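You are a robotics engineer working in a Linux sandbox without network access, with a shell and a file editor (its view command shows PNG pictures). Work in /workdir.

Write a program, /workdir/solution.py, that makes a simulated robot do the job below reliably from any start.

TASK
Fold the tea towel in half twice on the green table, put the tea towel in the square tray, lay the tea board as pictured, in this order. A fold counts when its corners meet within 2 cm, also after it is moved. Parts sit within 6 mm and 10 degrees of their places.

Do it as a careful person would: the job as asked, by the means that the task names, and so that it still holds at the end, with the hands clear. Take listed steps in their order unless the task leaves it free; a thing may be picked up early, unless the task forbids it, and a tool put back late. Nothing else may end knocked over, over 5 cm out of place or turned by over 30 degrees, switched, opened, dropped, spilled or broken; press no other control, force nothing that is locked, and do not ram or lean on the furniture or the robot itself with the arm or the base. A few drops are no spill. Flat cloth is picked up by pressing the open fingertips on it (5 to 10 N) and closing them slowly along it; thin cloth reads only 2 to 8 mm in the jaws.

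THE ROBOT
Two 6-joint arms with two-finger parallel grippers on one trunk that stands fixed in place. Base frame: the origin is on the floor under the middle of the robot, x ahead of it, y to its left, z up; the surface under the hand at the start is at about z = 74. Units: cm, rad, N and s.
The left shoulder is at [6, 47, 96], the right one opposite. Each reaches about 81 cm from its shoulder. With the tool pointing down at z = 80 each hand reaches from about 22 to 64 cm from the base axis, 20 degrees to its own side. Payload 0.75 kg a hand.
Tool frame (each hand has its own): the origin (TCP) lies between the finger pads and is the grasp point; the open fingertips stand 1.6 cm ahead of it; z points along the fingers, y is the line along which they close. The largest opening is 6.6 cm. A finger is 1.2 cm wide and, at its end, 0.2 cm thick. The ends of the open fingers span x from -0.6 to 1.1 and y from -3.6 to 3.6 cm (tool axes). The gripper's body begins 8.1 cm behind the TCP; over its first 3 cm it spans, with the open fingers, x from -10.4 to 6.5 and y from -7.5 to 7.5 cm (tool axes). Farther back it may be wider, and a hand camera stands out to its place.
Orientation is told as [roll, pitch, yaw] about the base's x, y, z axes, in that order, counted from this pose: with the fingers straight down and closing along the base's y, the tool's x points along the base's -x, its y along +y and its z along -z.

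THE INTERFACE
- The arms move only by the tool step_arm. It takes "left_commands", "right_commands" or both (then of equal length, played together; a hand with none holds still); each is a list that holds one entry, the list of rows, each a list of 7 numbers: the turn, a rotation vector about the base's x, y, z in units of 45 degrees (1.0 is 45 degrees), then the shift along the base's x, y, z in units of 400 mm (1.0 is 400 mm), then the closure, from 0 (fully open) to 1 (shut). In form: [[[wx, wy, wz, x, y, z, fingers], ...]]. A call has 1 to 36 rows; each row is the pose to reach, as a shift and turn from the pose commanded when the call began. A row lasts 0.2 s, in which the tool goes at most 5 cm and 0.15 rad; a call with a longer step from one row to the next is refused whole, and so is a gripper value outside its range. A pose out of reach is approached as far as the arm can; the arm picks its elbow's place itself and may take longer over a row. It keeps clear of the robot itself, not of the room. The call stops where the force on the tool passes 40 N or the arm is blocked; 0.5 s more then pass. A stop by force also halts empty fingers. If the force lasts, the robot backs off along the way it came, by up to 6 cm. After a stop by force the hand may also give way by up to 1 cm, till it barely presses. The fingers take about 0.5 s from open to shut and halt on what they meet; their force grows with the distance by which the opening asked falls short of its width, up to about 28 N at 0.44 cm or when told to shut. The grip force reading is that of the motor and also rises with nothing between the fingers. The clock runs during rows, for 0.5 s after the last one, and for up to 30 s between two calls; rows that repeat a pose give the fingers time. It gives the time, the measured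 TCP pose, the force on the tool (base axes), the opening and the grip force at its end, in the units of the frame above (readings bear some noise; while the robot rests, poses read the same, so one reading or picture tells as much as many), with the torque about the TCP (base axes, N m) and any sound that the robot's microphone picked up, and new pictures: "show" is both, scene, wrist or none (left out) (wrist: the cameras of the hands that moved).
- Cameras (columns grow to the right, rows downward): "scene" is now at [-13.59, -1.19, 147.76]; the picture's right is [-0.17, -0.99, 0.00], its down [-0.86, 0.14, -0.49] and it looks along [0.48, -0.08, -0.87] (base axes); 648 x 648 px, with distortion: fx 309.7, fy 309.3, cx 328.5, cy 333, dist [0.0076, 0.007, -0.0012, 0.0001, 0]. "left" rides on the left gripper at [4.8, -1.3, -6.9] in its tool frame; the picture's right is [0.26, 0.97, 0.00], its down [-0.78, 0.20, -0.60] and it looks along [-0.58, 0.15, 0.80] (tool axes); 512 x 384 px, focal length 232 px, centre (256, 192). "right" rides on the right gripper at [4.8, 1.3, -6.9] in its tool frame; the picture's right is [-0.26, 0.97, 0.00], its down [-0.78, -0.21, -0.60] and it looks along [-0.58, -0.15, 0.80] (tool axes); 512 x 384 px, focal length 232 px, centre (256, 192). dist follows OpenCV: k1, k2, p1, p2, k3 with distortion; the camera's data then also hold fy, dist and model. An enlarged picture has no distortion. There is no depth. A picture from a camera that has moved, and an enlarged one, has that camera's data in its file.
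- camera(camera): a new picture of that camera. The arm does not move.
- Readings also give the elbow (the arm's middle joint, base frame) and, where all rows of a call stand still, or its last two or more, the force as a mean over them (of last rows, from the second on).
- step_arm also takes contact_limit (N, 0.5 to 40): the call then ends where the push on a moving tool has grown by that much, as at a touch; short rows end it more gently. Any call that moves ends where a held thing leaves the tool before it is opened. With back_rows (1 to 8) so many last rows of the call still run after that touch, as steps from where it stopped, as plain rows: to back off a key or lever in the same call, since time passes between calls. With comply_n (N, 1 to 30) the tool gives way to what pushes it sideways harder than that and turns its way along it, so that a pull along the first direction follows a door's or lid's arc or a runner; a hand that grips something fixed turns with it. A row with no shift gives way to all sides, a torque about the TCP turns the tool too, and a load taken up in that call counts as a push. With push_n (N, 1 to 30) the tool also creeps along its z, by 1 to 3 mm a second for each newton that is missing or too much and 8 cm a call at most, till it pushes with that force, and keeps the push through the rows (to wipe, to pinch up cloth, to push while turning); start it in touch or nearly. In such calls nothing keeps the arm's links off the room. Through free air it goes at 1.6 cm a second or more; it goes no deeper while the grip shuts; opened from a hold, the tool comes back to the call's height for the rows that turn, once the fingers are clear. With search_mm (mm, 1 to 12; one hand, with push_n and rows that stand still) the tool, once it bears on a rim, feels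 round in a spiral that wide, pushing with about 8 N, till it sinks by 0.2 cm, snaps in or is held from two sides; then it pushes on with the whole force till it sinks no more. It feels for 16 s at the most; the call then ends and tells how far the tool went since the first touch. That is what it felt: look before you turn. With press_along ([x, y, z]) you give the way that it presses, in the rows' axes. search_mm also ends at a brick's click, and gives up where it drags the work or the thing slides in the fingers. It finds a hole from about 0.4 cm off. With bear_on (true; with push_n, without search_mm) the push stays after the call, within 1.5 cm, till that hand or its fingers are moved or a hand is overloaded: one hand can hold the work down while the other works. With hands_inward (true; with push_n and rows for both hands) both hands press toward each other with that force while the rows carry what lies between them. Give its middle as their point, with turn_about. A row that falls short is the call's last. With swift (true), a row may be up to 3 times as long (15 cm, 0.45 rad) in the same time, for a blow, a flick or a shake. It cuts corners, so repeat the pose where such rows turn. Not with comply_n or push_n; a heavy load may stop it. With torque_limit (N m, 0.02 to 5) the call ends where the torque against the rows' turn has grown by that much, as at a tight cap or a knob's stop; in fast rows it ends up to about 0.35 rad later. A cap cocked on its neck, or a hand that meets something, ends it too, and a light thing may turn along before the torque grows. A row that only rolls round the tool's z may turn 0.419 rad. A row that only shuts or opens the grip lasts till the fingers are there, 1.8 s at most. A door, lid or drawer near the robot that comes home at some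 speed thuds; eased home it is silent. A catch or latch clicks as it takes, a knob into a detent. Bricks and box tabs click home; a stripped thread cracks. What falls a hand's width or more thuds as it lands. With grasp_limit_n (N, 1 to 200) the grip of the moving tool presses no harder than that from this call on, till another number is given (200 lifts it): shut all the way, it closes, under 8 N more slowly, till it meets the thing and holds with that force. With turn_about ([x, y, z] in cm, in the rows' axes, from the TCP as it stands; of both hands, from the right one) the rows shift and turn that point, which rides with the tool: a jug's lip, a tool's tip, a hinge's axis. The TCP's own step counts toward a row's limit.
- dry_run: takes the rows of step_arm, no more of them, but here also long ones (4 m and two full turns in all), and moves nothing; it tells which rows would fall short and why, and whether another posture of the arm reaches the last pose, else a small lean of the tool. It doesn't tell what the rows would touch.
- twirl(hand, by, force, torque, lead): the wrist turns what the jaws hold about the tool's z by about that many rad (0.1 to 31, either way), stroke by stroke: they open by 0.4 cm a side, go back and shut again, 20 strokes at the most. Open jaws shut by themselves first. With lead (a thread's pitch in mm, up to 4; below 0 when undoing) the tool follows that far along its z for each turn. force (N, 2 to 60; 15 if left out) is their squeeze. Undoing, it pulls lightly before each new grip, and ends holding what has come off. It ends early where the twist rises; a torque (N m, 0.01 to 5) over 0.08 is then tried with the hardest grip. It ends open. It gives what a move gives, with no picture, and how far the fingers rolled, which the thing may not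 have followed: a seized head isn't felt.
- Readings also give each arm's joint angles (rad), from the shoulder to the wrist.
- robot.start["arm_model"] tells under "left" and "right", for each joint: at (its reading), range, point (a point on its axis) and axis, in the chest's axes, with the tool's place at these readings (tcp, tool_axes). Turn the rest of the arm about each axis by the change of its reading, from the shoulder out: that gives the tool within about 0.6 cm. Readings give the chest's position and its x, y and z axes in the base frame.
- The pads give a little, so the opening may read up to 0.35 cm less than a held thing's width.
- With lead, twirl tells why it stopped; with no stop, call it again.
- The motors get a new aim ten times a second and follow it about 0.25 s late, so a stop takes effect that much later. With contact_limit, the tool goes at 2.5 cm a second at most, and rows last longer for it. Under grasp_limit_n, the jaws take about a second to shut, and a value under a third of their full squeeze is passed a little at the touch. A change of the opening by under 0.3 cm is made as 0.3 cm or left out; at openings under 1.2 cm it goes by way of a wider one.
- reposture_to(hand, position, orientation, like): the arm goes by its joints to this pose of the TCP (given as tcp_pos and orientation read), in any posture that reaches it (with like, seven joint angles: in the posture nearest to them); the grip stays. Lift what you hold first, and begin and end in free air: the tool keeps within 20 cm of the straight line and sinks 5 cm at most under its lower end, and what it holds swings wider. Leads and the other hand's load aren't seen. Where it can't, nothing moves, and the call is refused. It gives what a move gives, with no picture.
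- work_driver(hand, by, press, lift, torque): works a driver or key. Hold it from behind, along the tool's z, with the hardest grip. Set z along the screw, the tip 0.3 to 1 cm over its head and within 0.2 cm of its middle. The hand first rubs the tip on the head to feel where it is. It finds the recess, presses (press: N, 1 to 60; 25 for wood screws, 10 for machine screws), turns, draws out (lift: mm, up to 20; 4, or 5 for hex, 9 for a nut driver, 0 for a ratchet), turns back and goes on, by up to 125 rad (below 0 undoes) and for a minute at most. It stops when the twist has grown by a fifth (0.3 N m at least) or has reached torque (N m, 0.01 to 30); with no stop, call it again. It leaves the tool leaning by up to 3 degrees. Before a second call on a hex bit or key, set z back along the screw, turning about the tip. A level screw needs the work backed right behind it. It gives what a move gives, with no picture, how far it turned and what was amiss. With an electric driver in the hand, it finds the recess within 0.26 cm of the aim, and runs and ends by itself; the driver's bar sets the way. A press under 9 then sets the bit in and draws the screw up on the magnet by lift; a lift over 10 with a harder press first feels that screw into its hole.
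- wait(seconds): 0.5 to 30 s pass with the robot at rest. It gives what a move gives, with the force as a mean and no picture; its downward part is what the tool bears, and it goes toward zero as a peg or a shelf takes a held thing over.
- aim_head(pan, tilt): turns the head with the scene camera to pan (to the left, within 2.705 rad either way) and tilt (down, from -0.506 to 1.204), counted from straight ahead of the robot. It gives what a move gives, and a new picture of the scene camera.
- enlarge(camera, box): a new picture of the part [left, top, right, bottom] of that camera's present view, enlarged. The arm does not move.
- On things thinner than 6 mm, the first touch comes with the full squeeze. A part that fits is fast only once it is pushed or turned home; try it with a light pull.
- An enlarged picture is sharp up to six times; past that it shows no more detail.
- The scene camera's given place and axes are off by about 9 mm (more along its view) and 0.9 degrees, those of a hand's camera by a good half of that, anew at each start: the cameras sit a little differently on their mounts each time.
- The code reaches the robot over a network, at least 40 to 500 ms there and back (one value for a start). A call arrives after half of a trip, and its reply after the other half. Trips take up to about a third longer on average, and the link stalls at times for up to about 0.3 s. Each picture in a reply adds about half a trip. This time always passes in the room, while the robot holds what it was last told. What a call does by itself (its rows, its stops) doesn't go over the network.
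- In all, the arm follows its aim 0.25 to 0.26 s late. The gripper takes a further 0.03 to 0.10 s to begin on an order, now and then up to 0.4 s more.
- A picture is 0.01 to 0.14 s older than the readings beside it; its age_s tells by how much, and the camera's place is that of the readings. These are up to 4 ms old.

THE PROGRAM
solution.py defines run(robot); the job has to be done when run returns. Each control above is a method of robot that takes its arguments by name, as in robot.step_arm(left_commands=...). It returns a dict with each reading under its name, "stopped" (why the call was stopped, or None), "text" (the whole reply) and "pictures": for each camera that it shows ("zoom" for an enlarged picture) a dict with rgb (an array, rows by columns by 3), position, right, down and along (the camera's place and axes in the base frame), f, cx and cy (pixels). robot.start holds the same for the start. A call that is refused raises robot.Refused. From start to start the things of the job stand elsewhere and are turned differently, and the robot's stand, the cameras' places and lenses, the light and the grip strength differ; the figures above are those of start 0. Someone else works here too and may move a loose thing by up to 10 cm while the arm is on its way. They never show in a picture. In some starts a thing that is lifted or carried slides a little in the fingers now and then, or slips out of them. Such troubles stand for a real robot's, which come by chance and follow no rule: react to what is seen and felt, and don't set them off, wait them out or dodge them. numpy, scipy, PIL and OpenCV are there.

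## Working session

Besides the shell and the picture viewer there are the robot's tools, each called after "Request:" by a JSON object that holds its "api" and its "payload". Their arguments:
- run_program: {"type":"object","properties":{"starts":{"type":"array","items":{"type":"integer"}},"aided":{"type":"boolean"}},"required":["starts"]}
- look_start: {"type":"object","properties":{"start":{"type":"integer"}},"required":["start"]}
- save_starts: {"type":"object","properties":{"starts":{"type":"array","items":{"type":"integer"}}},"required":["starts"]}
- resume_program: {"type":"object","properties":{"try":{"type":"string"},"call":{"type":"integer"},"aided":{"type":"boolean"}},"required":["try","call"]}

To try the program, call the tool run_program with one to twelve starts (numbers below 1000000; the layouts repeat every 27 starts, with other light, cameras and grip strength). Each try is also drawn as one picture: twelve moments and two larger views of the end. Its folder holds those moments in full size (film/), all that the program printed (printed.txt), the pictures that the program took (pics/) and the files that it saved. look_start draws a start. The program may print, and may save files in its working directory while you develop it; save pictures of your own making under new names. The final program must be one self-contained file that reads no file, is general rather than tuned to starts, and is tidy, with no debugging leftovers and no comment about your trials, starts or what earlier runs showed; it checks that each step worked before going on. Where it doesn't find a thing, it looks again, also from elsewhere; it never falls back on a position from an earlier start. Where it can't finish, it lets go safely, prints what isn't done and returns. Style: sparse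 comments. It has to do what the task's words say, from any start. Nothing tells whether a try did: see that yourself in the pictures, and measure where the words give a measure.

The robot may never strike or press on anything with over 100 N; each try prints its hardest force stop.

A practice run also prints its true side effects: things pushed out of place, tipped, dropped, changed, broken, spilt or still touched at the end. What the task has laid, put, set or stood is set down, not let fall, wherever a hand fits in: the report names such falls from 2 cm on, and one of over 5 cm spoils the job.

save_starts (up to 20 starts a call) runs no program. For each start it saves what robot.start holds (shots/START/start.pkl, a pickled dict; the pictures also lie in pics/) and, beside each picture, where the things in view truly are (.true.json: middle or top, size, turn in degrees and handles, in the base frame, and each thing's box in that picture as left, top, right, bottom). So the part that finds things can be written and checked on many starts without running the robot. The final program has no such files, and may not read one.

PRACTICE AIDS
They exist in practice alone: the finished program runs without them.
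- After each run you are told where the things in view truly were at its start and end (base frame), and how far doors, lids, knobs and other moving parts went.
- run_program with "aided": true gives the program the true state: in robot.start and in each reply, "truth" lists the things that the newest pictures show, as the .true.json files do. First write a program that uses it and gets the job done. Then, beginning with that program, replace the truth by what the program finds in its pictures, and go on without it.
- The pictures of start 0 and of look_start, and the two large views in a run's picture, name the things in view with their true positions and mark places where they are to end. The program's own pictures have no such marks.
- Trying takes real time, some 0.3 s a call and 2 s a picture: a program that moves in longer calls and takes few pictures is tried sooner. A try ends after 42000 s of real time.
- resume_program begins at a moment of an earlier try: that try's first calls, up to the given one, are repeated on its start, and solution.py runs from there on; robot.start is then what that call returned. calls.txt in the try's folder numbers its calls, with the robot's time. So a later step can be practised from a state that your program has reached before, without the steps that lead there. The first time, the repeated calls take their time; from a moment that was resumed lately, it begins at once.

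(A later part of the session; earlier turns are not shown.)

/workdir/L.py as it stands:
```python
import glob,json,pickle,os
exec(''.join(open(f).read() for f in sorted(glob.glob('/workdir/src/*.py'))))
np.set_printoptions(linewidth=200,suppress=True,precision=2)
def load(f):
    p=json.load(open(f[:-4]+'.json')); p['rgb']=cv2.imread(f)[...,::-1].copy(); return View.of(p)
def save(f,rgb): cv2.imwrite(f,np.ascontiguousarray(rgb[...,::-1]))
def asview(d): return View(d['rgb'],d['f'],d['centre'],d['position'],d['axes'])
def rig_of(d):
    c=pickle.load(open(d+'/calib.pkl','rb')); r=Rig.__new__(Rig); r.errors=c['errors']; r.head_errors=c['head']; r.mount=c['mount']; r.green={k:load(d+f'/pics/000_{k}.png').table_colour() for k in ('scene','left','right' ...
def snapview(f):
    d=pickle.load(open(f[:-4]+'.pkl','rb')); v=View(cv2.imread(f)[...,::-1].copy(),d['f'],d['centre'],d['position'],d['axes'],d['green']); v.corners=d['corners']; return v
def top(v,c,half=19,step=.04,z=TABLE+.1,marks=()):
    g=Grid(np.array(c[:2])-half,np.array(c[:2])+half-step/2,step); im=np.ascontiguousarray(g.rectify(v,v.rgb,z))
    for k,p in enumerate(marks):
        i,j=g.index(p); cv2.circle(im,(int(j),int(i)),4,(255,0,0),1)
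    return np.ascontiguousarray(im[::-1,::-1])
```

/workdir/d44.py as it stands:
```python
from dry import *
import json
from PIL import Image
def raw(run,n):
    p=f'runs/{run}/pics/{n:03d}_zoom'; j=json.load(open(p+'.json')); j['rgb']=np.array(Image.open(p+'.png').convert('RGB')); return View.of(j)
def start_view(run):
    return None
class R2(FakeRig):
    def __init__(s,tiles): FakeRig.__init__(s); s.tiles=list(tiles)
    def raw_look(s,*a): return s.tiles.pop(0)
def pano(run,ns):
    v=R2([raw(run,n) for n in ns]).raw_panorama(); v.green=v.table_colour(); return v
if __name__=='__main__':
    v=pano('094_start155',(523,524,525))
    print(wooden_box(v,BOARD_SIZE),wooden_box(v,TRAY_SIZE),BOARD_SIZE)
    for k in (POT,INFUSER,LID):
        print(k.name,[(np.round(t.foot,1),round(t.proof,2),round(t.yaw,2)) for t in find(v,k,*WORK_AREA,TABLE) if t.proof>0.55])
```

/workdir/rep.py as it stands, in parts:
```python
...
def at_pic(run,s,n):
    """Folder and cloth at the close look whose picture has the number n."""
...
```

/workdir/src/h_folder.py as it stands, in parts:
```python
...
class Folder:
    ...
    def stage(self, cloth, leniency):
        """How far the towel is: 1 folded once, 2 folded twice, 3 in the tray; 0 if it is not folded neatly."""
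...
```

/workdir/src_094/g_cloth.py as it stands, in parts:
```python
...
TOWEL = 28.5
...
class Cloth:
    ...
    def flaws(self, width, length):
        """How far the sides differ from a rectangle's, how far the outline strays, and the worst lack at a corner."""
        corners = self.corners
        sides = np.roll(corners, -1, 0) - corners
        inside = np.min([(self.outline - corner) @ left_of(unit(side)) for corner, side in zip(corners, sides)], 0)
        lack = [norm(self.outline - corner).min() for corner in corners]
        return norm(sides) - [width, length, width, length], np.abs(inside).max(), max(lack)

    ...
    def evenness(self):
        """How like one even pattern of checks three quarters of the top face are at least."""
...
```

```bash
cd /workdir; cat src/e_porter.py; cat src/i_main.py; cat rep.py
```

```text
# ---------------------------------------------------------------- planning grasps and ways

LEANS = np.radians([0, 10, 20, 30, 38, 45, 50, 55, 60])
YAWS = np.radians(np.arange(0, 360, 10))
LIMB_JAWS = 2.8


@cache
def gripper_points(opening):
    """Points on the gripper's hull in tool axes, each with how far it lies behind the fingertips."""
    points = [[x, side * (opening / 2 + y), TIP - back] for back in (0, 0.7, 1.4, 2.2, 3.5, 5, 6.5, 8) for side in (1, -1)
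              for x in (-0.6 - 0.1 * back, 0, 0.6 + 0.22 * back) for y in (0, 0.3 + 0.33 * back)]
    points += [[x, y, -6.4] for x in (3.0, 6.5) for y in (-2.5, 0, 2.5)]
    points += [[x, y, z] for x in (-3.5, 0, 3.5) for y in (-7.5, -5.2, 5.2, 7.5) for z in (-8.1, -12)]
    points += [[x, y, z] for z, back in ((-8.1, -10.4), (-10.7, -10.4), (-13.3, -12.3), (-16, -12.3))
               for x in np.linspace(back, 6.5, 8) for y in (-3.3, 0, 3.3)]
    points += [[x, y, z] for x in (-5, 0, 5) for y in (-4, 0, 4) for z in (-19, -22.5)]
    return np.array(points), np.minimum(TIP - np.array(points)[:, 2], 9)


class Room:
    """Tells how far the gripper stays from a map of heights."""

    def __init__(self, heights):
        self.levels = TABLE + np.r_[np.arange(0, 10, 0.25), 20]
        self.gaps = np.stack([MAP.distance_to(heights > level + 0.01) for level in self.levels]) - MAP.step / 2

    def spare(self, position, axes, opening):
        points, back = gripper_points(opening)
        points = position + points @ axes.T
        level = np.searchsorted(self.levels, points[:, 2] + 0.05 - 0.1 * back) - 1
        gaps = self.gaps[(np.maximum(level, 0), *MAP.index(points))]
        return np.where((level < 0) & (back > 2), -1, gaps - 0.08 * back).min()


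def grasp_pose(thing, lean, yaw):
    hold, axes = thing.kind.hold(lean), tool(yaw, lean, yaw)
    point = at([0, 0], hold.height + (0.1 if thing.kind is POT else 0.3) * np.sin(lean))
    if hold is POT_WALL:
        side = 1 if np.sin(yaw - thing.yaw) > 0 else -1
        axes = turn(0.36 * side * at(heading(yaw), 0.0)) @ axes
        point = at(2.1 * side * left_of(heading(yaw)) - 0.5 * np.sin(lean) * heading(yaw), hold.height)
    return thing.foot + point + (hold.depth - TIP) * axes[:, 2], axes


def grasp_costs(hand, thing, room):
    """What each grasp costs, by lean and by yaw from the thing's own; infinite if blocked or out of reach."""
    costs = np.full((len(LEANS), len(YAWS)), np.inf)
    distance = norm((thing.foot - SHOULDER[hand])[:2])
    off = np.abs(wrap(thing.yaw + YAWS - bearing(hand, thing.foot)))
    for row, lean in enumerate(LEANS[:5] if thing.kind is POT else LEANS):
        near_enough = np.hypot(distance - 22 * np.sin(lean) * np.cos(off), 20 * np.sin(lean) * np.sin(off)) < 60
        for column in np.flatnonzero(near_enough & (off < (1.5 if row and distance > 40 else 2.7))):
            position, axes = grasp_pose(thing, lean, thing.yaw + YAWS[column])
            spare = room.spare(position, axes, thing.kind.hold(lean).jaws())
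            effort = strain(hand, position, axes) if spare > 0.1 else 1
            if effort < 1:
                costs[row, column] = 1.5 * effort ** 2 + 3 * max(0, 1 - spare) + 0.15 * off[column]
    return costs + LEANS[:, None] * (1.5 if thing.kind in (CUP, INFUSER, LID) else 2.5)


def limb_grasps(hand, pot):
    """Poses that pinch the pot's handle or its spout, each with a cost."""
    limb = at(heading(pot.yaw), 0.0)
    for lean, off, side in product(LEANS[2:], (0.0, -0.25, 0.25, -0.5, 0.5), (1, -1)):
        along = tool(0, lean, bearing(hand, pot.foot) + off)[:, 2]
        facing, normal = unit(at(along, 0.0)) @ limb, np.cross(UP, limb)
        grasps = [(0.0, (4.6 + 0.7 * facing ** 2) * limb + 4.65 * UP, np.cross(limb, along))] if facing < 0.6 else []
        grasps += [(0.5, 4.1 * UP - 5.15 * limb, normal - (normal @ along) * along)] if facing > 0.7 else []
        for cost, point, closing in grasps:
            closing = side * unit(closing)
            axes = np.c_[np.cross(closing, along), closing, along]
            yield cost + 2 * lean + abs(off) + 2 * (1 - abs(facing)), pot.foot + point + (0.9 - TIP) * along, axes


def plan_pull(scene, hand, pot):
    """The pose and the shift that draw the pot toward a hand's shoulder over free table, or None."""
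    heights = scene.heights([pot])
    room, own, gap = Room(heights), Room(np.maximum(body_heights(pot), TABLE)), MAP.distance_to(heights > TABLE)
    spine, radii = pot.foot[:2] + np.outer([-5.2, -3, 0, 3, 5.8], heading(pot.yaw)), np.array([0.7, 1.2, POT.radius, 1.0, 0.8])
    shifts = [-length * heading(bearing(hand, pot.foot) + off) for length in range(4, 15) for off in np.arange(-0.9, 1, 0.3)]
    shifts = [shift for shift in shifts if shrunk(scene.ground, 4.5 / MAP.step)[MAP.index(pot.foot[:2] + shift)]
              and all(np.all(gap[MAP.index(spine + part * shift)] > radii + 1.2 * part) for part in (0.25, 0.5, 0.75, 1))]
    grasps = [(cost + 2 * strain(hand, position, axes, 1.6) ** 2, position, axes) for cost, position, axes in limb_grasps(hand, pot)
              if own.spare(position, axes, LIMB_JAWS) > 0.1 and strain(hand, position, axes, 1.6) < 1]
    for shift in sorted(shifts, key=lambda shift: max(norm((pot.foot - SHOULDER[hand])[:2] + shift), 61) + 0.1 * norm(shift)):
        for _, position, axes in sorted(grasps, key=lambda grasp: grasp[0]):
            if all(room.spare(position + at(part * shift, 0.0), axes, LIMB_JAWS) > 0.4 for part in (0, 0.33, 0.67, 1)):
                return position, axes, at(shift, 0.0)
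    return None


@dataclass
class Plan:
    cost: float
    hand: str
    lean: float
    taking: float   # the hand's yaw from the thing's own, where it is taken and where it is set down
    setting: float


def best_plan(kind, taking, setting):
    """Join the grasp costs of both hands at two places. The pot keeps its yaw in the hand."""
    plans = []
    for hand in HANDS:
        if kind is POT:
            total = taking[hand] + setting[hand]
            row, first = np.unravel_index(np.argmin(total), total.shape)
            last = first
        else:
            total = taking[hand].min(1) + setting[hand].min(1)
            row = np.argmin(total)
            first, last = np.argmin(taking[hand][row]), np.argmin(setting[hand][row])
        plans.append(Plan(total.min(), hand, LEANS[row], YAWS[first], YAWS[last]))
    return min(plans, key=lambda plan: plan.cost)


def shortest_way(cost, start, end):
    """The cheapest way over the map, smoothed, in steps of about 1 cm."""
    cost = cost[::2, ::2]
    node = np.arange(cost.size).reshape(cost.shape)
    pairs = [(node[:-1], node[1:]), (node[:, :-1], node[:, 1:]), (node[:-1, :-1], node[1:, 1:]),
             (node[:-1, 1:], node[1:, :-1])]
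    a, b = (np.concatenate([pair[k].ravel() for pair in pairs]) for k in (0, 1))
    xy = MAP.xy[::2, ::2].reshape(-1, 2)
    graph = coo_matrix((norm(xy[a] - xy[b]) * (cost.flat[a] + cost.flat[b]), (a, b)), shape=(cost.size,) * 2)
    first, last = (np.argmin(norm(xy - point[:2])) for point in (start, end))
    onward = dijkstra(graph, directed=False, indices=last, return_predecessors=True)[1]
    nodes = [first]
    while nodes[-1] != last:
        nodes.append(onward[nodes[-1]])
    way = np.vstack([start[:2], xy[nodes][1:-1], end[:2]])
    straight = np.linspace(way[0], way[-1], len(way))
    way[1:-1] = (straight + ndimage.gaussian_filter1d(way - straight, 1.5, axis=0))[1:-1]
    return way


def carry_route(scene, thing, place, plan):
    """Waypoints that keep a held thing low, round what stands in the way where that is possible."""
    hand, kind = plan.hand, thing.kind
    heights = scene.heights([thing], towel=6.5).astype(np.float32)
    tall = heights > TABLE + 20
    heights[tall] = TABLE
    radius = norm(MAP.xy - SHOULDER[hand][:2])
    ends = [norm((end.foot - SHOULDER[hand])[:2]) for end in (thing, place)]
    awkward = np.maximum(radius - max(*ends, 55), 0) + np.maximum(min(*ends, 27 + 20 * np.sin(plan.lean)) - radius, 0)
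    rise = cv2.dilate(heights, disc((kind.span + 2.4) / MAP.step)) - TABLE
    awkward += 3 * np.maximum(13 - MAP.distance_to(tall), 0) + 2 * ~shrunk(scene.ground, 6)
    way = shortest_way(1 + 0.3 * rise ** 2 + 5 * awkward, thing.foot, place.foot)
    offs = [wrap(end.yaw + yaw - bearing(hand, end.foot)) for end, yaw in ((thing, plan.taking), (place, plan.setting))]
    count = int(max(len(way) / 3.2, abs(offs[1] - offs[0]) / 0.1)) + 2
    way = np.stack([np.interp(np.linspace(0, len(way) - 1, count), np.arange(len(way)), v) for v in way.T], 1)
    padded = cv2.dilate(heights, disc(1.2 / MAP.step))
    body = np.vstack([at(radius * CIRCLE[::4], 0.0) for radius in np.arange(0.1, kind.radius + 0.2, 0.7)])
    poses, needs = [], []
    for xy, off in zip(way, np.linspace(*offs, count)):
        yaw = bearing(hand, xy) + off
        position, axes = grasp_pose(Thing(kind, at(xy, 0.0), yaw - plan.taking), plan.lean, yaw)
        points = [at(xy, 0.0) + body, position + gripper_points(kind.hold(plan.lean).width)[0] @ axes.T]
        for limb in POT_LIMBS if kind is POT else ():
            points.append(at(xy + limb[:, :1] * heading(yaw - plan.taking), limb[:, 1] - 0.8))
        points = np.vstack(points)
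        poses.append((position, axes))
        needs.append(np.max(padded[MAP.index(points)] - points[:, 2]) + 1.7)
    needs = ndimage.maximum_filter1d(needs, 3)
    needs = np.max([need - 2.5 * np.abs(np.arange(count) - k) for k, need in enumerate(needs)], 0)
    return [(position + need * UP, axes, None) for (position, axes), need in zip(poses, needs)]


# ---------------------------------------------------------------- the job

HEAD_AIMS = ((-0.08, 0.87), (-0.2, 0.92), (0.03, 0.8))


def look_round(rig):
    """Calibrate on the tea board and map the table; where that fails, again with the head turned otherwise."""
    for pan, tilt in HEAD_AIMS:
        rig.park()
        rig.aim_head(pan, tilt)
        try:
            panorama = rig.raw_panorama()
            return Scene(rig, calibrate(rig, panorama), rig.calibrated("scene", panorama))
        except Trouble as trouble:
            failure = trouble
    raise failure


def give_up(rig):
    """Lower whatever a hand still grips till it touches, and let go."""
    for hand in HANDS:
        if rig.closure[hand] == 1:
            rig.go(hand, at(rig.position(hand), TABLE + 2.5), contact_limit=15)
            rig.go(hand, opening=min(JAW, rig.opening(hand) + 2), rows=3)


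def run(robot):
    rig = Rig(robot)
    undone = ["fold the towel twice and put it in the tray", "lay the tea board"]
    try:
        scene = look_round(rig)
        porter = Porter(rig, scene)
        for step in (Folder(rig, scene, porter).fold_and_stow, porter.lay_board):
            step()
            undone.pop(0)
    except (Trouble, robot.Refused) as trouble:
        print(f"Not done: {'; '.join(undone)} ({trouble}).")
        give_up(rig)
    rig.park()
# rebuild the calibration and the scene of an unaided try from its pictures
from L import *
import sys
from seqp import listing
def raw(p):
    j=json.load(open(p[:-4]+'.json')); j['rgb']=cv2.imread(p)[...,::-1].copy(); return View.of(j)
class RepRig(Rig):
    def raw_look(s,camera,*a): return raw(s.queue.pop(0))
    def move(s,*a,**k): pass
    def park(s,*a): pass
    def pose(s,h): return PARK[h],tool(bearing(h,PARK[h]))
def rebuild(run,s):
    d=f'runs/{run}_start{s}'
    class R: start=pickle.load(open(f'shots/{s}/start.pkl','rb'))
    rig=RepRig(R); pics=sorted(glob.glob(d+'/pics/*.png'),key=lambda p:int(os.path.basename(p).split('_')[0]))
    pics=[p for p in pics if not os.path.basename(p).startswith('000')]
    rig.lens['scene']=raw(pics[0]); assert 'scene' in pics[0]
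    rig.queue=pics[1:]; pano=rig.raw_panorama()
    scene=Scene(rig,calibrate(rig,pano),rig.calibrated('scene',pano)); F=Folder(rig,scene,Porter(rig,scene))
    st=dict(rig={k:v for k,v in rig.__dict__.items() if k not in("robot","reading","lens","queue")},lens={k:dict(rgb=v.rgb,f=v.f,centre=v.centre,position=v.position,axes=v.axes) for k,v in rig.lens.items()},
      scene={k:v for k,v in scene.__dict__.items() if k not in('rig','view','loose','laid')},loose=[(KINDS.index(t.kind),t.foot,t.yaw,t.proof) for t in scene.loose],laid=[],gauge=np.zeros(2),n=0,folder={k:getattr(F,k) for k in ('place','strip','square','headroom')})
    pickle.dump(st,open(d+'/base.pkl','wb')); print(s,scene.board,scene.tray,F.place,F.strip,F.square)
def at_pic(run,s,n):
    """Folder and cloth at the close look whose picture has the number n."""
    from dry import FakeRig
    d=f'runs/{run}_start{s}'; P=pickle.load(open(d+'/base.pkl','rb'))
    rig=RepRig.__new__(RepRig); rig.__dict__.update(P['rig']); scene=Scene.__new__(Scene); scene.__dict__.update(P['scene']); scene.rig=rig; scene.loose,scene.laid=[],[]
    rig.queue=[f'{d}/pics/{k:03d}_zoom.png' for k in range(n-3,n+1)]
    F=Folder.__new__(Folder); F.rig,F.scene=rig,scene; F.__dict__.update(P['folder'])
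    scene.survey(); F.map_room(); o=MAP.outline(scene.towel); v=rig.calibrated('scene',raw(rig.queue[0]))
    return F,F.look(o,floor=scene.floor(o.mean(0))),v
if __name__=='__main__':
    for s in sys.argv[2:]: rebuild(sys.argv[1],s)
```

```bash
cd /workdir; cat src/g_cloth.py; cat d45.py; cat seqc.py; cat d47.py
```

```text
# ---------------------------------------------------------------- seeing the towel

TOWEL = 28.5
CHECK = 3.45
PACE = 0.25


def printed(u, v):
    """How dark the checks are at places on the towel, counted from its white corner."""
    first, second = (np.clip(0.5 + (0.775 - np.abs((w + 0.45) % CHECK - CHECK / 2)) / 0.2, 0, 1) for w in (u, v))
    return first + second + 1.2 * first * second


def standardised(samples):
    return unit(samples - samples.mean(-1, keepdims=True))


def patch(along, across, step=0.2):
    return Grid((along[0], across[0]), (along[1] + 0.01, across[1] + 0.01), step).xy.reshape(-1, 2)


def crossing(first, second):
    """Where two lines meet, each given as a point and a normal."""
    return np.linalg.solve([first[1], second[1]], [first[0] @ first[1], second[0] @ second[1]])


class Cloth:
    """The towel seen from above: its outline, counter-clockwise, and where that is hem and corner."""

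    def __init__(self, view, centre, floor, others, ground):
        self.grid = grid = Grid(centre[:2] - 30, centre[:2] + 30, 0.1)
        red, light, blue = np.moveaxis(grid.rectify(view, view.levels, floor + 0.1), -1, 0)
        self.ink = blue - red - light
        self.mask = towel_patch(view, grid, others, ground[MAP.index(grid.xy)], floor + 0.1)
        if not self.mask.any():
            raise Trouble("the towel is not in sight")
        contours = cv2.findContours(np.uint8(self.mask.T), cv2.RETR_EXTERNAL, cv2.CHAIN_APPROX_NONE)[0]
        points = grid.low + grid.step * max(contours, key=len)[::-1, 0]
        points = ndimage.gaussian_filter1d(points, 1.5, axis=0, mode="wrap")
        way = np.cumsum(norm(points - np.roll(points, 1, 0)))
        self.outline = np.stack([np.interp(np.arange(way[0], way[-1], PACE), way, v) for v in points.T], 1)
        self.tangents = unit(ndimage.gaussian_filter1d(self.outline, 1 / PACE, axis=0, order=1, mode="wrap"))
        self.middle, self.area = grid.xy[self.mask].mean(0), self.mask.sum() * grid.step ** 2

    def likeness(self, origins, directions, points, patterns):
        """How well patches laid at origins along directions match each pattern, at best over small turns and shifts."""
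        best = -1.0
        for angle in (-0.14, -0.07, 0.0, 0.07, 0.14):
            along = heading(angle_of(directions) + angle)[:, None]
            for shift in (-0.15, 0.0, 0.15):
                xy = origins[:, None] + points[:, :1] * along + (points[:, 1:] + shift) * left_of(along)
                seen = sample(self.ink, (xy - self.grid.low)[..., ::-1] / self.grid.step)
                best = np.maximum(best, standardised(seen) @ standardised(patterns).T)
        return best

    @cached_property
    def hems(self):
        """For each point of the outline, its likeness to the towel's white hem and to its blue one."""
        points = patch((-1.9, 1.9), (0.15, 2.95))
        u, v = points.T
        patterns = [printed(u + phase, depth) for depth in (v, TOWEL - v) for phase in np.arange(16) * CHECK / 16]
        return self.likeness(self.outline, self.tangents, points, np.array(patterns)).reshape(-1, 2, 16).max(-1)

    @cached_property
    def tips(self):
        """The outline's sharp points as (index, turn of the outline there, likeness to a corner of the towel)."""
        arm = int(2.2 / PACE)
        onward, back = (unit(np.roll(self.outline, -k, 0) - self.outline) for k in (arm, -arm))
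        bend = wrap(angle_of(onward) - angle_of(-back))
        index = np.flatnonzero((bend > 0.7) & (bend == ndimage.maximum_filter1d(bend, 2 * arm + 1, mode="wrap")))
        points = patch((0.15, 3.0), (0.15, 3.0))
        u, v = points.T
        patterns = np.array([printed(a, b) for a in (u, TOWEL - u) for b in (v, TOWEL - v)])
        along = heading(angle_of(onward + back)[index] - np.pi / 4)
        match = np.max([self.likeness(self.outline[index] + shift * along, along, points, patterns)
                        for shift in (-0.3, -0.15, 0.0)], (0, 2))
        return list(zip(index, bend[index], match))

    def pairs(self, crosswise=0.0):
        """Pairs of outline points to lift the towel by, the best first: (worth, first, second, known to be taut).

        Points on a hem are better than points on a fold, and best if they lie on the same hem.
        Pairs that lie one ahead of the other are worth so much more as crosswise says.
        """
        count, likeness, kind = len(self.outline), self.hems.max(1), self.hems.argmax(1)
        corners, tips = (np.array([index for index, _, match in self.tips if match > least], int) for least in (0.9, 0.72))
        cramped = 4 - np.min(cdist(self.outline, self.outline[tips]), 1, initial=4)
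        first, second = np.mgrid[:count:2, :count:2].reshape(2, -1)
        chord, steps = self.outline[second] - self.outline[first], (second - first) % count
        length, hem = norm(chord), np.clip((likeness - 0.72) / 0.18, 0, 1)
        askew = sum(np.abs(wrap(angle_of(self.tangents[index]) - angle_of(chord))) for index in (first, second))
        hemmed = np.cumsum(np.tile(likeness > 0.85, 2)) * PACE
        hemmed = hemmed[first + steps] - hemmed[first]
        same = ((kind[first] == kind[second]) & (steps * PACE < 27)
                & np.all((corners - first[:, None]) % count > steps[:, None], 1))
        straight = np.clip(1.2 - askew, 0, 1)
        alone = 5 * hem - 1.2 * cramped
        worth = (0.5 * np.minimum(length, 41 - length) + alone[first] + alone[second]
                 + same * hem[first] * hem[second] * (3 + straight * (5 + 0.3 * np.minimum(hemmed, 20))))
        for start, end in zip(corners, np.roll(corners, -1)):
            whole = (end - start) % count
            if norm(self.outline[end] - self.outline[start]) > max(TOWEL - 3.5, whole * PACE - 3.5):
                worth += 6 * ((first - start) % count + steps < whole)
        worth += crosswise * unit(chord)[:, 0] ** 2
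        worth[(length < 8) | (length > 26) | (2 * steps > count)] = -np.inf
        taut = same & (straight == 1) & (hemmed > length - 2)
        while worth.max(initial=-np.inf) > -np.inf:
            best = np.argmax(worth)
            yield worth[best], first[best], second[best], taut[best]
            worth[np.abs(first - first[best]) + np.abs(second - second[best]) < 2.5 / PACE] = -np.inf

    def side(self, outward, low=-0.35, high=0.35):
        """A line along part of the side that faces a direction, as a point and its outward normal."""
        ahead, aside = self.outline @ outward, self.outline @ left_of(outward)
        share = (aside - aside.min()) / np.ptp(aside) - 0.5
        facing = (share > low) & (share < high) & (self.tangents @ left_of(outward) > 0.7)
        points = self.outline[facing & (ahead > np.max(ahead[facing], initial=-np.inf) - 3)]
        if len(points) < 6:
            raise Trouble("the towel has no straight side")
        dx, dy, x, y = cv2.fitLine(np.float32(points), cv2.DIST_L1, 0, 0.01, 0.01)[:, 0].astype(float)
        normal = np.array([dy, -dx])
        return np.array([x, y]), normal * np.sign(normal @ outward)

    @cached_property
    def corners(self):
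        """Where the four sides meet: near left, near right, far right, far left."""
        yaw = wrap(4 * enclosing_box(self.outline)[0][2]) / 4
        sides = [self.side(heading(yaw + quarter * np.pi / 2)) for quarter in (1, 2, 3, 0)]
        return np.array([crossing(sides[k], sides[(k + 1) % 4]) for k in range(4)])

    def end(self, sense):
        """The left and the right corner of the near (-1) or the far (1) end, from the sides right next to them."""
        ahead = heading(wrap(4 * enclosing_box(self.outline)[0][2]) / 4)
        hem = self.side(sense * ahead, -0.42, 0.42)
        return [crossing(hem, self.side(side * left_of(ahead), *sorted(-side * sense * np.array([0.12, 0.45]))))
                for side in (1, -1)]

    @cached_property
    def ends(self):
        """For each of the corners, the tip of the outline near it that is most like a corner of the towel."""
        index, _, match = map(np.array, zip(*self.tips))
        return self.outline[index[np.argmax(match - 0.08 * cdist(self.corners, self.outline[index]), 1)]]

    @property
    def is_open(self):
        """Whether it lies spread out but for some pleats."""
        return self.area > 0.76 * TOWEL ** 2 and norm(self.ends - np.roll(self.ends, 1, 0)).min() > TOWEL - 9

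    @cached_property
    def ears(self):
        """The corners that are turned over."""
        if not self.is_open:
            return []
        whole = [index for index, bend, match in self.tips if match > 0.88 and bend > 0.95]
        lack = cdist(self.corners, self.outline)
        return [k for k in range(4) if 0.85 < lack[k].min() < 6.5 and not np.any(lack[k, whole] < 3.5)]

    def flaws(self, width, length):
        """How far the sides differ from a rectangle's, how far the outline strays, and the worst lack at a corner."""
        corners = self.corners
        sides = np.roll(corners, -1, 0) - corners
        inside = np.min([(self.outline - corner) @ left_of(unit(side)) for corner, side in zip(corners, sides)], 0)
        lack = [norm(self.outline - corner).min() for corner in corners]
        return norm(sides) - [width, length, width, length], np.abs(inside).max(), max(lack)

    def beyond(self, point, outward, unseen=np.inf):
        """How far the side that runs near a point lies beyond it."""
        ahead, aside = ((self.outline - point) @ np.c_[outward, left_of(outward)]).T
        near = ahead[(np.abs(aside) < 2.5) & (np.abs(ahead) < 3)]
        return np.median(near) if len(near) else unseen

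    def evenness(self):
        """How like one even pattern of checks three quarters of the top face are at least."""
        inside = shrunk(self.mask, 12)
        ink = (self.ink - self.ink[inside].mean()) * inside
        yaw = enclosing_box(self.outline)[0][2]
        pattern = 0.0
        for axis in (yaw, yaw + np.pi / 2):
            waves = np.exp(2j * np.pi / CHECK * self.grid.xy[inside] @ heading(axis + np.arange(-0.2, 0.21, 0.02)).T)
            parts = ink[inside] @ waves
            pattern += np.real(waves * np.conj(parts))[:, np.argmax(np.abs(parts))]
        model = np.zeros(ink.shape)
        model[inside] = pattern
        both, first, second = (self.grid.ring_mean(image, 0, 2.6)[inside] for image in (ink * model, ink ** 2, model ** 2))
        return np.quantile(both / np.sqrt(first * second), 0.25)

    def whiteness(self, outward):
        """Near 1 if the side that faces a direction is the white hem, near -1 if the opposite one is."""
        facing = self.tangents @ left_of(outward)
        white, blue = np.maximum(self.hems - 0.75, 0).T
        return np.tanh(np.sum((white - blue) * np.sign(facing) * (np.abs(facing) > 0.9)) / 3)

    def halfway(self, near, far, inward):
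        """The middle of a side: there a white stripe ends, as counted from the white hem."""
        along, shifts = unit(far - near), np.arange(-1.7, 1.71, 0.05)
        points = (near + far) / 2 + shifts[:, None] * along
        xy = points[:, None] + np.arange(0.6, 4, 0.1)[:, None] * inward
        rise = np.mean(self.grid.read(self.ink, xy + 0.15 * along) - self.grid.read(self.ink, xy - 0.15 * along), 1)
        middle = points[np.argmax((np.abs(rise) + self.whiteness(-along) * rise) * np.exp(-shifts ** 2 / 3))]
        rim = self.outline[np.argmin(norm(self.outline - middle))]
        return middle + ((rim - middle) @ inward) * inward

    def middle_line(self):
        """The middles of the left and the right side, and the direction from the one to the other."""
        near_left, near_right, far_right, far_left = self.corners
        across = unit(near_right + far_right - near_left - far_left)
        return [self.halfway(near_left, far_left, across), self.halfway(near_right, far_right, -across)], across
from d44 import *
v=pano('094_start155',(523,524,525)); v.position=v.position+[1.3,0,0]
rig=FakeRig(); board=np.array([48.8,-38.5,np.radians(-90)])
scene=Scene.__new__(Scene); scene.rig,scene.board,scene.tray=rig,board,None
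scene.board_box,scene.board_edge=wooden_box(v,BOARD_SIZE),edge_colours(v,board); scene.loose=[]
scene.laid=[Thing(STAND,r) for r in at(on_board(board,STAND_RINGS),DECK)]; scene.laid+=[Thing(CUP,s.foot+0.8*UP) for s in scene.laid]
scene.study(v); print([(t.kind.name,t.foot) for t in scene.loose],scene.board)
P=Porter(rig,scene); pot=[t for t in scene.loose if t.kind is POT][0]
place,_=P.vacancy(); print(place.foot,place.yaw,pot.yaw,norm((pot.foot-SHOULDER['right'])[:2]))
print('pull',plan_pull(scene,'right',pot))
stop,plan=P.next_leg(pot,place); print(stop.foot,stop.yaw,plan)
H=scene.heights([pot]); p0,a0=grasp_pose(pot,plan.lean,pot.yaw+plan.taking); off=a0.T@(pot.foot-p0)
for p,a,_ in carry_route(scene,pot,stop,plan):
    foot=p+a@off; pts=p+gripper_points(0.75)[0]@a.T; c=pts[:,2]-cv2.dilate(H.astype(np.float32),disc(3))[MAP.index(pts)]; k=c.argmin()
    q=inverse('right',p,a)
    print('foot',foot,'under',H[MAP.index(foot)].round(1),'hull',c.min().round(1),gripper_points(0.75)[0][k],pts[k],'strain',round(strain('right',p,a),2),'q',q)
pickle.dump(0,open('/tmp/x','wb'))
# the close looks at the towel in an unaided run
import sys, json, os, numpy as np
from PIL import Image, ImageDraw
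from seqp import listing
run=sys.argv[1]; t0,t1=float(sys.argv[2]),float(sys.argv[3]); W=int(sys.argv[4]) if len(sys.argv)>4 else 200; cols=1600//W
L,a,b=listing(run)
sel=[]
for k,((n,t),p) in enumerate(L):
    j=json.load(open(p[:-4]+'.json'))
    if j['position'][2]<135: continue
    prev=[L[k-i][0][0]==n-i for i in (1,2,3)] if k>=3 else [0,0,0]
    nxt=k+1<len(L) and L[k+1][0][0]==n+1
    if t0<=t<=t1 and (all(prev) or not prev[0] and not nxt): sel.append((n,t,p))
rows=(len(sel)+cols-1)//cols
M=Image.new('RGB',(cols*W,rows*W))
for k,(n,t,p) in enumerate(sel):
    im=Image.open(p).convert('RGB'); im.thumbnail((W,W)); d=ImageDraw.Draw(im); d.rectangle([0,0,110,11],fill='black'); d.text((2,0),f'{n} {t:.0f}s p{os.path.basename(p).split("_")[0]}',fill='yellow')
    M.paste(im,(k%cols*W,k//cols*W))
M.save('pics/a.png'); print(len(sel))
from d44 import *
run=sys.argv[1]; ns=[int(a) for a in sys.argv[2:]]
green=load(f'runs/{run}/pics/000_scene.png').table_colour()
out=[]
for n in ns:
    v=raw(run,n); v.green=green
    c=v.on_plane(np.array(v.rgb.shape[1::-1])/2,TABLE)
    im=top(v,c,half=18,step=.068); im=(255*np.clip(im/np.percentile(im,99.5),0,1)**0.8).astype(np.uint8); cv2.putText(im,str(n),(5,20),0,0.7,(255,255,0),2); out.append(im)
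while len(out)%3: out.append(out[0]*0)
save('pics/a.png',np.vstack([np.hstack(out[k:k+3]) for k in range(0,len(out),3)]))
```

```bash
cd /workdir; cat > d49.py <<'E'
from rep import *
for s,ns in ((152,(291,484)),(153,(440,457))):
    for n in ns:
        try:
            F,c,v=at_pic('094',s,n)
            print(s,n,np.round(c.corners,1).tolist(),[np.round(x,2) for x in c.flaws(TOWEL/2,TOWEL/2)],round(c.evenness(),2),round(c.area/TOWEL**2,2),F.stage(c,1),F.strip)
        except Exception as e:
            import traceback; traceback.print_exc()
E
time python d49.py; python d47.py 094_start153 402 420 440 457 482 508; cat ed.py
```

```text
152 291 [[29.2, 8.3], [28.9, -6.0], [55.6, -8.4], [58.4, 5.8]] [array([ 0.1 , 12.5 ,  0.22, 15.06]), np.float64(0.82), np.float64(1.17)] 0.62 0.5 0 [42.1  -2.35]
152 484 [[27.5, 6.6], [29.0, -7.7], [55.6, -8.4], [56.8, 6.3]] [array([ 0.09, 12.33,  0.52, 14.96]), np.float64(0.87), np.float64(1.2)] 0.46 0.5 0 [42.1  -2.35]
153 440 [[25.3, -0.6], [26.5, -14.8], [53.2, -15.5], [54.4, -1.3]] [array([-0.02, 12.45, -0.  , 14.83]), np.float64(0.85), np.float64(1.32)] 0.51 0.49 0 [39.6  -8.65]
153 457 [[29.6, -1.4], [29.3, -15.3], [57.4, -16.8], [57.9, -2.4]] [array([-0.41, 13.88,  0.16, 14.1 ]), np.float64(0.79), np.float64(1.0)] 0.78 0.5 1 [39.6  -8.65]
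class Ed:
    def __init__(s,p): s.p=p; s.s=open(p).read()
    def rep(s,a,b):
        assert s.s.count(a)==1,(s.s.count(a),a); s.s=s.s.replace(a,b)
    def block(s,start,end,new):
        i=s.s.index(start); j=s.s.index(end,i) if end else len(s.s); s.s=s.s[:i]+new+s.s[j:]
    def save(s): open(s.p,'w').write(s.s)
real	0m8.219s
user	0m8.778s
sys	0m0.355s
Traceback (most recent call last):
  File "/workdir/d47.py", line 6, in <module>
    v=raw(run,n); v.green=green
  File "/workdir/d44.py", line 5, in raw
    p=f'runs/{run}/pics/{n:03d}_zoom'; j=json.load(open(p+'.json')); j['rgb']=np.array(Image.open(p+'.png').convert('RGB')); return View.of(j)
                                                   ~~~~^^^^^^^^^^^
FileNotFoundError: [Errno 2] No such file or directory: 'runs/094_start153/pics/420_zoom.json'
```

```bash
cd /workdir; cat src/f_hands.py
```

```text
# ---------------------------------------------------------------- moving the tea things

CRUISE = TABLE + 13.5
LOOK_BACK = 6.5


def other(hand):
    return HANDS[1 - HANDS.index(hand)]


def sits(thing, place):
    return (norm(thing.foot - place.foot) < thing.kind.play and thing.tilt < 0.06
            and abs(wrap(thing.yaw - place.yaw)) < 0.125)


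class Porter:
    """Picks up the tea things and sets them down."""

    def __init__(self, rig, scene):
        self.rig, self.scene = rig, scene
        self.lost = {kind: np.zeros((len(LEANS), 1)) for kind in KINDS}
        self.pulls = 0

    def options(self, thing, place, room=None):
        """Grasp costs for a thing as if it stood at a place."""
        under = [laid for laid in self.scene.laid if norm((laid.foot - place.foot)[:2]) < 1.5]
        room = room or Room(self.scene.heights([thing, *under]))
        return {hand: grasp_costs(hand, place, room) + self.lost[thing.kind] for hand in HANDS}

    def free_spots(self, thing, cost, count):
        """The best places for a thing on the bare table, by a map of costs."""
        span = thing.kind.span
        gap = MAP.distance_to(self.scene.heights([thing]) > TABLE) - span
        cost = cost + 4 * np.maximum(2.6 - gap, 0) ** 2
        cost[(gap < 1.4) | (MAP.distance_to(~self.scene.ground) < thing.kind.radius + 2.8)] = np.inf
        for _ in range(count):
            if cost.min() == np.inf:
                return
            xy = MAP.peak(-cost)
            yield Thing(thing.kind, at(xy, TABLE), thing.yaw)
            cost[norm(MAP.xy - xy) < 3.5] = np.inf

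    def stepping_stones(self, thing, taking, setting):
        """Stops on the table on the way to a place, each with the cost of the whole way and the plan to get there."""
        room = Room(self.scene.heights([thing]))
        takers = [hand for hand in HANDS if np.isfinite(taking[hand]).any()]
        if not takers:
            return
        far = [np.min([norm(MAP.xy - SHOULDER[hand][:2]) for hand in hands], 0) for hands in (takers, ["right"])]
        cost = sum(np.abs(np.clip(reach, 40, 54) - reach) for reach in far) + 0.05 * norm(MAP.xy - thing.foot[:2])
        for spot in self.free_spots(thing, cost, 10):
            there = self.options(thing, spot, room)
            for steps in range(0, len(YAWS), 2) if thing.kind is POT else [0]:
                turned = {hand: np.roll(costs, -steps, 1) for hand, costs in there.items()}
                first, second = best_plan(thing.kind, taking, turned), best_plan(thing.kind, turned, setting)
                stop = Thing(thing.kind, spot.foot, spot.yaw + YAWS[steps])
                yield first.cost + second.cost + 0.03 * norm(spot.foot - thing.foot) + 1.0, stop, first

    def workable(self, thing, place, plan):
        return plan.cost < np.inf and all(strain(plan.hand, position, axes) < 1.1
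                                          for position, axes, _ in carry_route(self.scene, thing, place, plan))

    def next_leg(self, thing, place):
        """Where a thing goes next on its way to a place, and by which plan; None if there is no way."""
        taking = self.options(thing, thing)
        setting = {hand: costs + 3.5 * (LEANS[:, None] > 0.45) for hand, costs in self.options(thing, place).items()}
        direct = best_plan(thing.kind, taking, setting)
        if direct.cost < 3.5 and self.workable(thing, place, direct):
            return place, direct
        legs = [(direct.cost, place, direct), *self.stepping_stones(thing, taking, setting)]
        for cost, stop, plan in sorted(legs, key=lambda leg: leg[0])[:60]:
            if cost < np.inf and self.workable(thing, stop, plan):
                return stop, plan
        return None

    def fly(self, hand, position, axes, opening):
        """Bring an empty hand to a pose from above, with the other hand out of the way."""
        rig = self.rig
        if norm(rig.position(other(hand)) - PARK[other(hand)]) > 5:
            rig.park([other(hand)])
        here, top = rig.position(hand), max(CRUISE, position[2] + 1.5)
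        way = [(at(here, top), None, None)] if here[2] < top - 1 else []
        rig.move({hand: way + [(at(position, top), axes, opening), (position, None, None)]})

    def observe(self, hand, thing):
        """A thing as the hand's camera sees it near where it should be, or None."""
        kind = thing.kind
        view = self.rig.look(hand, thing.foot + kind.to_rim, kind.radius + 2.0)
        if kind is LID and sample(view.tones["clay"], view.project(thing.foot + at(1.9 * CIRCLE, 0.8))[None]).mean() < 0.55:
            return None
        foot, proof = fit_rims(view, kind, thing.foot, 1.2)
        centre, slope, better = fit_pose(view, kind, thing.foot, 1.2)
        if better > max(proof + 0.09, 0.7):
            if norm(slope) < 0.06 and (centre - kind.to_rim - thing.foot)[2] < 0.35:
                centre = view.on_plane(view.project(centre), (thing.foot + kind.to_rim)[2])
            return replace(thing, foot=centre - kind.to_rim, proof=better, tilt=norm(slope))
        return replace(thing, foot=foot, proof=proof, tilt=0.0) if proof > (0.46 if kind is POT else 0.55) else None

    def approach(self, hand, position, axes, back, entry, tolerance):
        """Come to a pose against the direction back, lined up before the last stretch, the entry."""
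        rig = self.rig
        for attempt in range(3):
            for gap in (1.3, 0.7, 0.3):
                if rig.go(hand, position + (entry + gap) * back, axes, rows=2, speed=2.0):
                    return False
                error = rig.position(hand) - position - (entry + gap) * back
                lined_up = norm(np.cross(error, back)) < tolerance * (1 + attempt / 2 + (gap < 0.5) / 2)
                if lined_up and gap < 1 and abs(error @ back) < 0.25:
                    break
            if lined_up:
                break
            rig.go(hand, position + (entry + 2.2) * back, axes)
        else:
            return False
        for gap in (entry / 2, 0.0) if entry > 2 else (0.0,):
            if rig.go(hand, position + gap * back, axes, rows=2, speed=0.7):
                return False
        if (rig.position(hand) - position) @ back > 0.15:
            rig.go(hand, position, axes)
        return abs((rig.position(hand) - position) @ back) < 0.45

    def let_go(self, hand, hold):
        position, axes = self.rig.pose(hand)
        self.rig.move({hand: [(None, None, hold.jaws(0.6))] * 2 + [
            (position - 2 * axes[:, 2], None, None), (position - LOOK_BACK * axes[:, 2], None, hold.jaws())]}, rows=2)

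    def bears(self, hand, hold):
        """Whether the fingers still meet something."""
        return self.rig.opening(hand) < hold.width + 1.35 if hold is POT_MOUTH else self.rig.opening(hand) > 0.12

    def take(self, thing, plan):
        rig, hand, kind, hold = self.rig, plan.hand, thing.kind, thing.kind.hold(plan.lean)
        yaw = thing.yaw + plan.taking
        position, axes = grasp_pose(thing, plan.lean, yaw)
        self.fly(hand, position - LOOK_BACK * axes[:, 2], axes, hold.jaws())
        seen = self.observe(hand, thing)
        if seen is None:
            self.lost[kind][LEANS == plan.lean] += 0.35
            return False
        thing.foot = seen.foot
        position, axes = grasp_pose(thing, plan.lean, yaw)
        entry = kind.height - hold.height + hold.depth + kind.radius * np.sin(plan.lean) / 2
        if self.approach(hand, position, axes, -axes[:, 2], entry, 0.2):
            rig.move({hand: [(None, None, hold.width + 1.5 if hold is POT_MOUTH else 0.0)] * 2},
                     grasp_limit_n=200 if kind is POT else 20)
            if self.bears(hand, hold) and -0.75 < rig.opening(hand) - hold.width < (0.9 if kind is POT else 0.45):
                return True
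        self.lost[kind][LEANS == plan.lean] += 0.7
        self.let_go(hand, hold)
        return False

    def in_hand(self, hand, kind, foot):
        """Where a held thing's foot really is, given where it should be, and the turn that would level it."""
        view = self.rig.look(hand, foot + kind.to_rim, kind.rims[0][0] + 1.2)
        centre, slope, proof = fit_pose(view, kind, foot, 0.7)
        level = turn(at(left_of(slope), 0.0) * (norm(slope) > (0.05 if proof > 0.75 else 0.09)))
        return (centre - level.T @ kind.to_rim, level) if proof > 0.38 else (foot, np.eye(3))

    def travel(self, hand, hold, route):
        """Follow a route with a thing in the hand, on from where a stop comes; tells whether the thing got through."""
        for _ in range(3):
            stopped = self.rig.move({hand: route[:1] + route}, speed=3.4)
            if not stopped or not self.bears(hand, hold):
                break
            route = route[np.argmin([norm(position - self.rig.position(hand)) for position, _, _ in route]):]
        return not stopped and self.bears(hand, hold)

    def set_down(self, hand, place, hold, axes, offset):
        """See how a held thing sits in the fingers and lower it into its place."""
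        rig, kind = self.rig, place.kind
        seated = place.foot[2] > TABLE
        entry, drop = kind.sink * seated, 0.6 * (kind is INFUSER and seated)
        for attempt in range(3):
            if attempt:
                rig.go(hand, place.foot + (entry + 2.2) * UP - axes @ offset, axes)
            position, held = rig.pose(hand)
            foot, level = self.in_hand(hand, kind, position + held @ offset)
            offset, axes = held.T @ (foot - position), level @ held if np.trace(level) < 3 else axes
            if self.approach(hand, place.foot + drop * UP - axes @ offset, axes, UP, entry - drop, 0.12 if seated else 0.6):
                return True
            if not self.bears(hand, hold):
                break
        return False

    def carry(self, thing, place, plan):
        """Take a thing to a place; tells whether it was let go there."""
        rig, hand, kind, hold = self.rig, plan.hand, thing.kind, thing.kind.hold(plan.lean)
        if not self.take(thing, plan):
            return False
        position, axes = rig.pose(hand)
        offset = axes.T @ (thing.foot - position)
        goal, axes = grasp_pose(place, plan.lean, place.yaw + plan.setting)
        offset[1] = axes[:, 1] @ (place.foot - goal)
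        route = carry_route(self.scene, thing, place, plan)
        hover = goal + (kind.sink * (place.foot[2] > TABLE) + 2.2) * UP
        route += [(at(hover, max(hover[2] + 0.8, route[-1][0][2])), None, None), (hover, None, None)]
        arrived = self.travel(hand, hold, route)
        if not (arrived and self.set_down(hand, place, hold, axes, offset)):
            self.lost[kind][LEANS == plan.lean] += 0.7
            if self.bears(hand, hold):
                foot = rig.position(hand) + rig.axes(hand) @ offset
                floor = place.foot[2] if arrived else self.scene.floor(foot)
                rig.go(hand, rig.position(hand) - (foot[2] - floor) * UP, speed=0.5, contact_limit=12)
        self.let_go(hand, hold)
        if arrived:
            thing.foot, thing.yaw = place.foot, place.yaw
        return arrived

    def heading_of(self, pot):
        self.rig.park()
        view = self.rig.look("scene", pot.foot + 3 * UP, 11)
        return pot_yaw(view, fit_rims(view, POT, pot.foot, 0.8)[0])

    def bring(self, thing, place):
        """Carry a thing to a place, by stops on the table if need be."""
        for _ in range(4):
            leg = self.next_leg(thing, place)
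            if leg is None or not self.carry(thing, *leg) or leg[0] is place:
                return
            if thing.kind is POT:
                thing.yaw = self.heading_of(thing)

    def pull(self, pot):
        """Draw the pot nearer by its handle or spout if it stands too far off for its mouth; tells whether that was tried."""
        rig, hand = self.rig, min(HANDS, key=lambda hand: norm(pot.foot - SHOULDER[hand]))
        if norm((pot.foot - SHOULDER[hand])[:2]) < 65.5 or self.pulls == 3:
            return False
        pot.yaw = self.heading_of(pot)
        plan = plan_pull(self.scene, hand, pot)
        if plan is None:
            return False
        position, axes, shift = plan
        self.pulls += 1
        self.fly(hand, position - LOOK_BACK * axes[:, 2], axes, LIMB_JAWS)
        if self.approach(hand, position, axes, -axes[:, 2], 1.8, 0.25):
            rig.move({hand: [(None, None, 0.0)] * 2}, grasp_limit_n=200)
            if 0.3 < rig.opening(hand) < 1.8:
                position = rig.position(hand)
                rig.move({hand: [(position + part * shift + 0.9 * UP, axes, None) for part in (0.08, 1)]}, speed=0.8, rows=3)
                rig.go(hand, position + shift + 0.1 * UP, axes, rows=3)
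        position, axes = rig.pose(hand)
        rig.move({hand: [(None, None, LIMB_JAWS)] * 2
                        + [(position - back * axes[:, 2], None, None) for back in (2.5, LOOK_BACK)]}, rows=3)
        return True

    def ease(self, thing):
        return min(costs.min() for costs in self.options(thing, thing).values())

    def set_aside(self, thing, keep_out):
        """Move a thing to a free spot of the table outside an area."""
        taking, room = self.options(thing, thing), Room(self.scene.heights([thing]))
        takers = [hand for hand in HANDS if np.isfinite(taking[hand]).any()]
        if not takers:
            return False
        reach = np.min([norm(MAP.xy - SHOULDER[hand][:2]) for hand in takers], 0)
        margin = MAP.distance_to(keep_out) - thing.kind.span
        cost = np.abs(np.clip(reach, 28, 56) - reach) + 0.05 * norm(MAP.xy - thing.foot[:2]) + np.maximum(4 - margin, 0)
        legs = []
        for rank, spot in enumerate(self.free_spots(thing, np.where(margin > 0.5, cost, np.inf), 10)):
            plan = best_plan(thing.kind, taking, self.options(thing, spot, room))
            legs.append((plan.cost + 0.3 * rank, spot, plan))
        for _, spot, plan in sorted(legs, key=lambda leg: leg[0]):
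            if self.workable(thing, spot, plan):
                return self.carry(thing, spot, plan)
        return False

    def make_way(self, thing):
        """Move the nearest neighbour that can be taken away from a thing that cannot."""
        for neighbour in sorted(self.scene.loose, key=lambda near: norm(near.foot - thing.foot))[1:4]:
            if norm(neighbour.foot - thing.foot) < 13 and self.ease(neighbour) < np.inf:
                return self.set_aside(neighbour, norm(MAP.xy - thing.foot[:2]) < 13)
        return False

    def in_the_way(self, headroom):
        return [thing for thing in self.scene.loose
                if MAP.distance_to(headroom < thing.kind.height)[MAP.index(thing.foot)] < thing.kind.span - 0.3]

    def clear(self, headroom):
        """Take the tea things away from where they are taller than a map of the table allows."""
        for _ in range(16):
            inside = self.in_the_way(headroom)
            if not inside:
                return
            thing = min(inside, key=self.ease)
            if self.ease(thing) < np.inf:
                self.set_aside(thing, headroom < thing.kind.height)
            elif not self.make_way(thing):
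                return
            self.scene.survey()

    def search(self):
        """Look over the table with the hands' cameras for things that the head does not see."""
        for hand, side in (("right", -1), ("left", 1)):
            for x, y in ((30, 22), (30, 52), (48, 50), (48, 20), (36, 0)):
                if not any(self.scene.missing(kind) for kind in KINDS):
                    return
                position = np.array([x, side * y, TABLE + 27])
                self.fly(hand, position, facing(position, at([x + 18, side * y], TABLE), 0.65, 0.0), JAW)
                view = self.rig.calibrated(hand, self.rig.raw_look(hand, position - 27 * UP, 60))
                self.scene.spot(view, [x - 5, side * y - 22], [x + 38, side * y + 22])

    def inspect(self, place):
        """What stands at a place on the board, as seen aslant from close by; None if nothing does."""
        top = place.foot + place.kind.height * UP
        toward = bearing("right", top)
        axes = tool(toward, max(0.25, lean_to_reach("right", top + 6 * UP)), toward)
        self.fly("right", top - max(DECK + 11.5 - top[2], 6.5) * axes[:, 2], axes, JAW)
        return self.observe("right", place)

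    def vacancy(self):
        """The next place to fill, in the leaflet's order, and the thing under it; None if the board is laid."""
        board = self.scene.board
        laid = {kind: [thing for thing in self.scene.laid if thing.kind is kind] for kind in KINDS}
        rings = sorted(at(on_board(board, STAND_RINGS), DECK), key=lambda ring: -norm(ring - SHOULDER["right"]))
        places = [(Thing(STAND, ring), None) for ring in rings]
        places += [(Thing(CUP, stand.foot + 0.8 * UP), stand) for stand in laid[STAND]]
        places += [(Thing(POT, at(on_board(board, POT_RING), DECK), board[2]), None)]
        places += [(Thing(INFUSER, pot.foot + 2.2 * UP), pot) for pot in laid[POT]]
        places += [(Thing(LID, infuser.foot + 2.85 * UP), infuser) for infuser in laid[INFUSER]]
        return next(((place, base) for place, base in places
                     if all(norm(thing.foot - place.foot) > 1.5 for thing in laid[place.kind])), None)

    def recheck(self, thing):
        """Look at a laid thing from close by; it counts as laid no longer if it has left its place."""
        seen = self.inspect(thing)
        if seen is None or seen.tilt > 0.06 or norm(seen.foot - thing.foot) > 0.6:
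            self.scene.laid.remove(thing)
        else:
            thing.foot = at(seen.foot, thing.foot[2])

    def review(self):
        """Look over the table, and from close by at what does not show where it was laid."""
        scene = self.scene
        scene.survey()
        for thing in list(scene.laid):
            if all(norm(above.foot[:2] - thing.foot[:2]) > 1.5 or above.foot[2] <= thing.foot[2] for above in scene.laid):
                foot, proof = fit_rims(scene.view, thing.kind, thing.foot, 0.8)
                if proof < 0.45 or norm(foot - thing.foot) > 0.6:
                    self.recheck(thing)
                    scene.survey()

    def judge(self, place, base):
        """Count what stands at a place as laid, or take it back to the table; tells whether anything stood there."""
        scene, thing = self.scene, self.inspect(place)
        if thing is None:
            return False
        if thing.kind is POT:
            thing.yaw = self.heading_of(thing)
        scene.loose = [near for near in scene.loose if norm((near.foot - thing.foot)[:2]) > 3]
        (scene.laid if sits(thing, place) else scene.loose).append(thing)
        if thing in scene.loose and self.set_aside(thing, within(scene.board, BOARD_SIZE, MAP.xy)) and base is not None:
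            self.recheck(base)
        return True

    def fill(self, place):
        """Bring the handiest thing of its kind to a place, or make way for it."""
        scene = self.scene
        if not any(thing.kind is place.kind for thing in scene.loose):
            self.search()
        choice = [(self.ease(thing) + 0.03 * norm(thing.foot - place.foot) - 5 * (thing.foot[2] > TABLE), thing)
                  for thing in scene.loose if thing.kind is place.kind]
        cost, thing = min(choice, key=lambda entry: entry[0], default=(np.inf, None))
        if thing is None or thing.kind is POT and self.pull(thing):
            return
        if cost < np.inf:
            self.bring(thing, place)
        else:
            self.make_way(thing)

    def lay_board(self):
        """Fill place after place; what does not sit well goes back to the table and is laid anew."""
        for _ in range(36):
            self.review()
            if not self.vacancy():
                return
            place, base = self.vacancy()
            seen = sum(thing.kind is place.kind and thing.foot[2] == TABLE for thing in self.scene.loose)
            unseen = place.kind.count - seen - sum(thing.kind is place.kind for thing in self.scene.laid)
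            if not (unseen and self.judge(place, base)):
                self.fill(place)
                self.judge(place, base)
        raise Trouble(f"a {self.vacancy()[0].kind.name} could not be put in its place")
```

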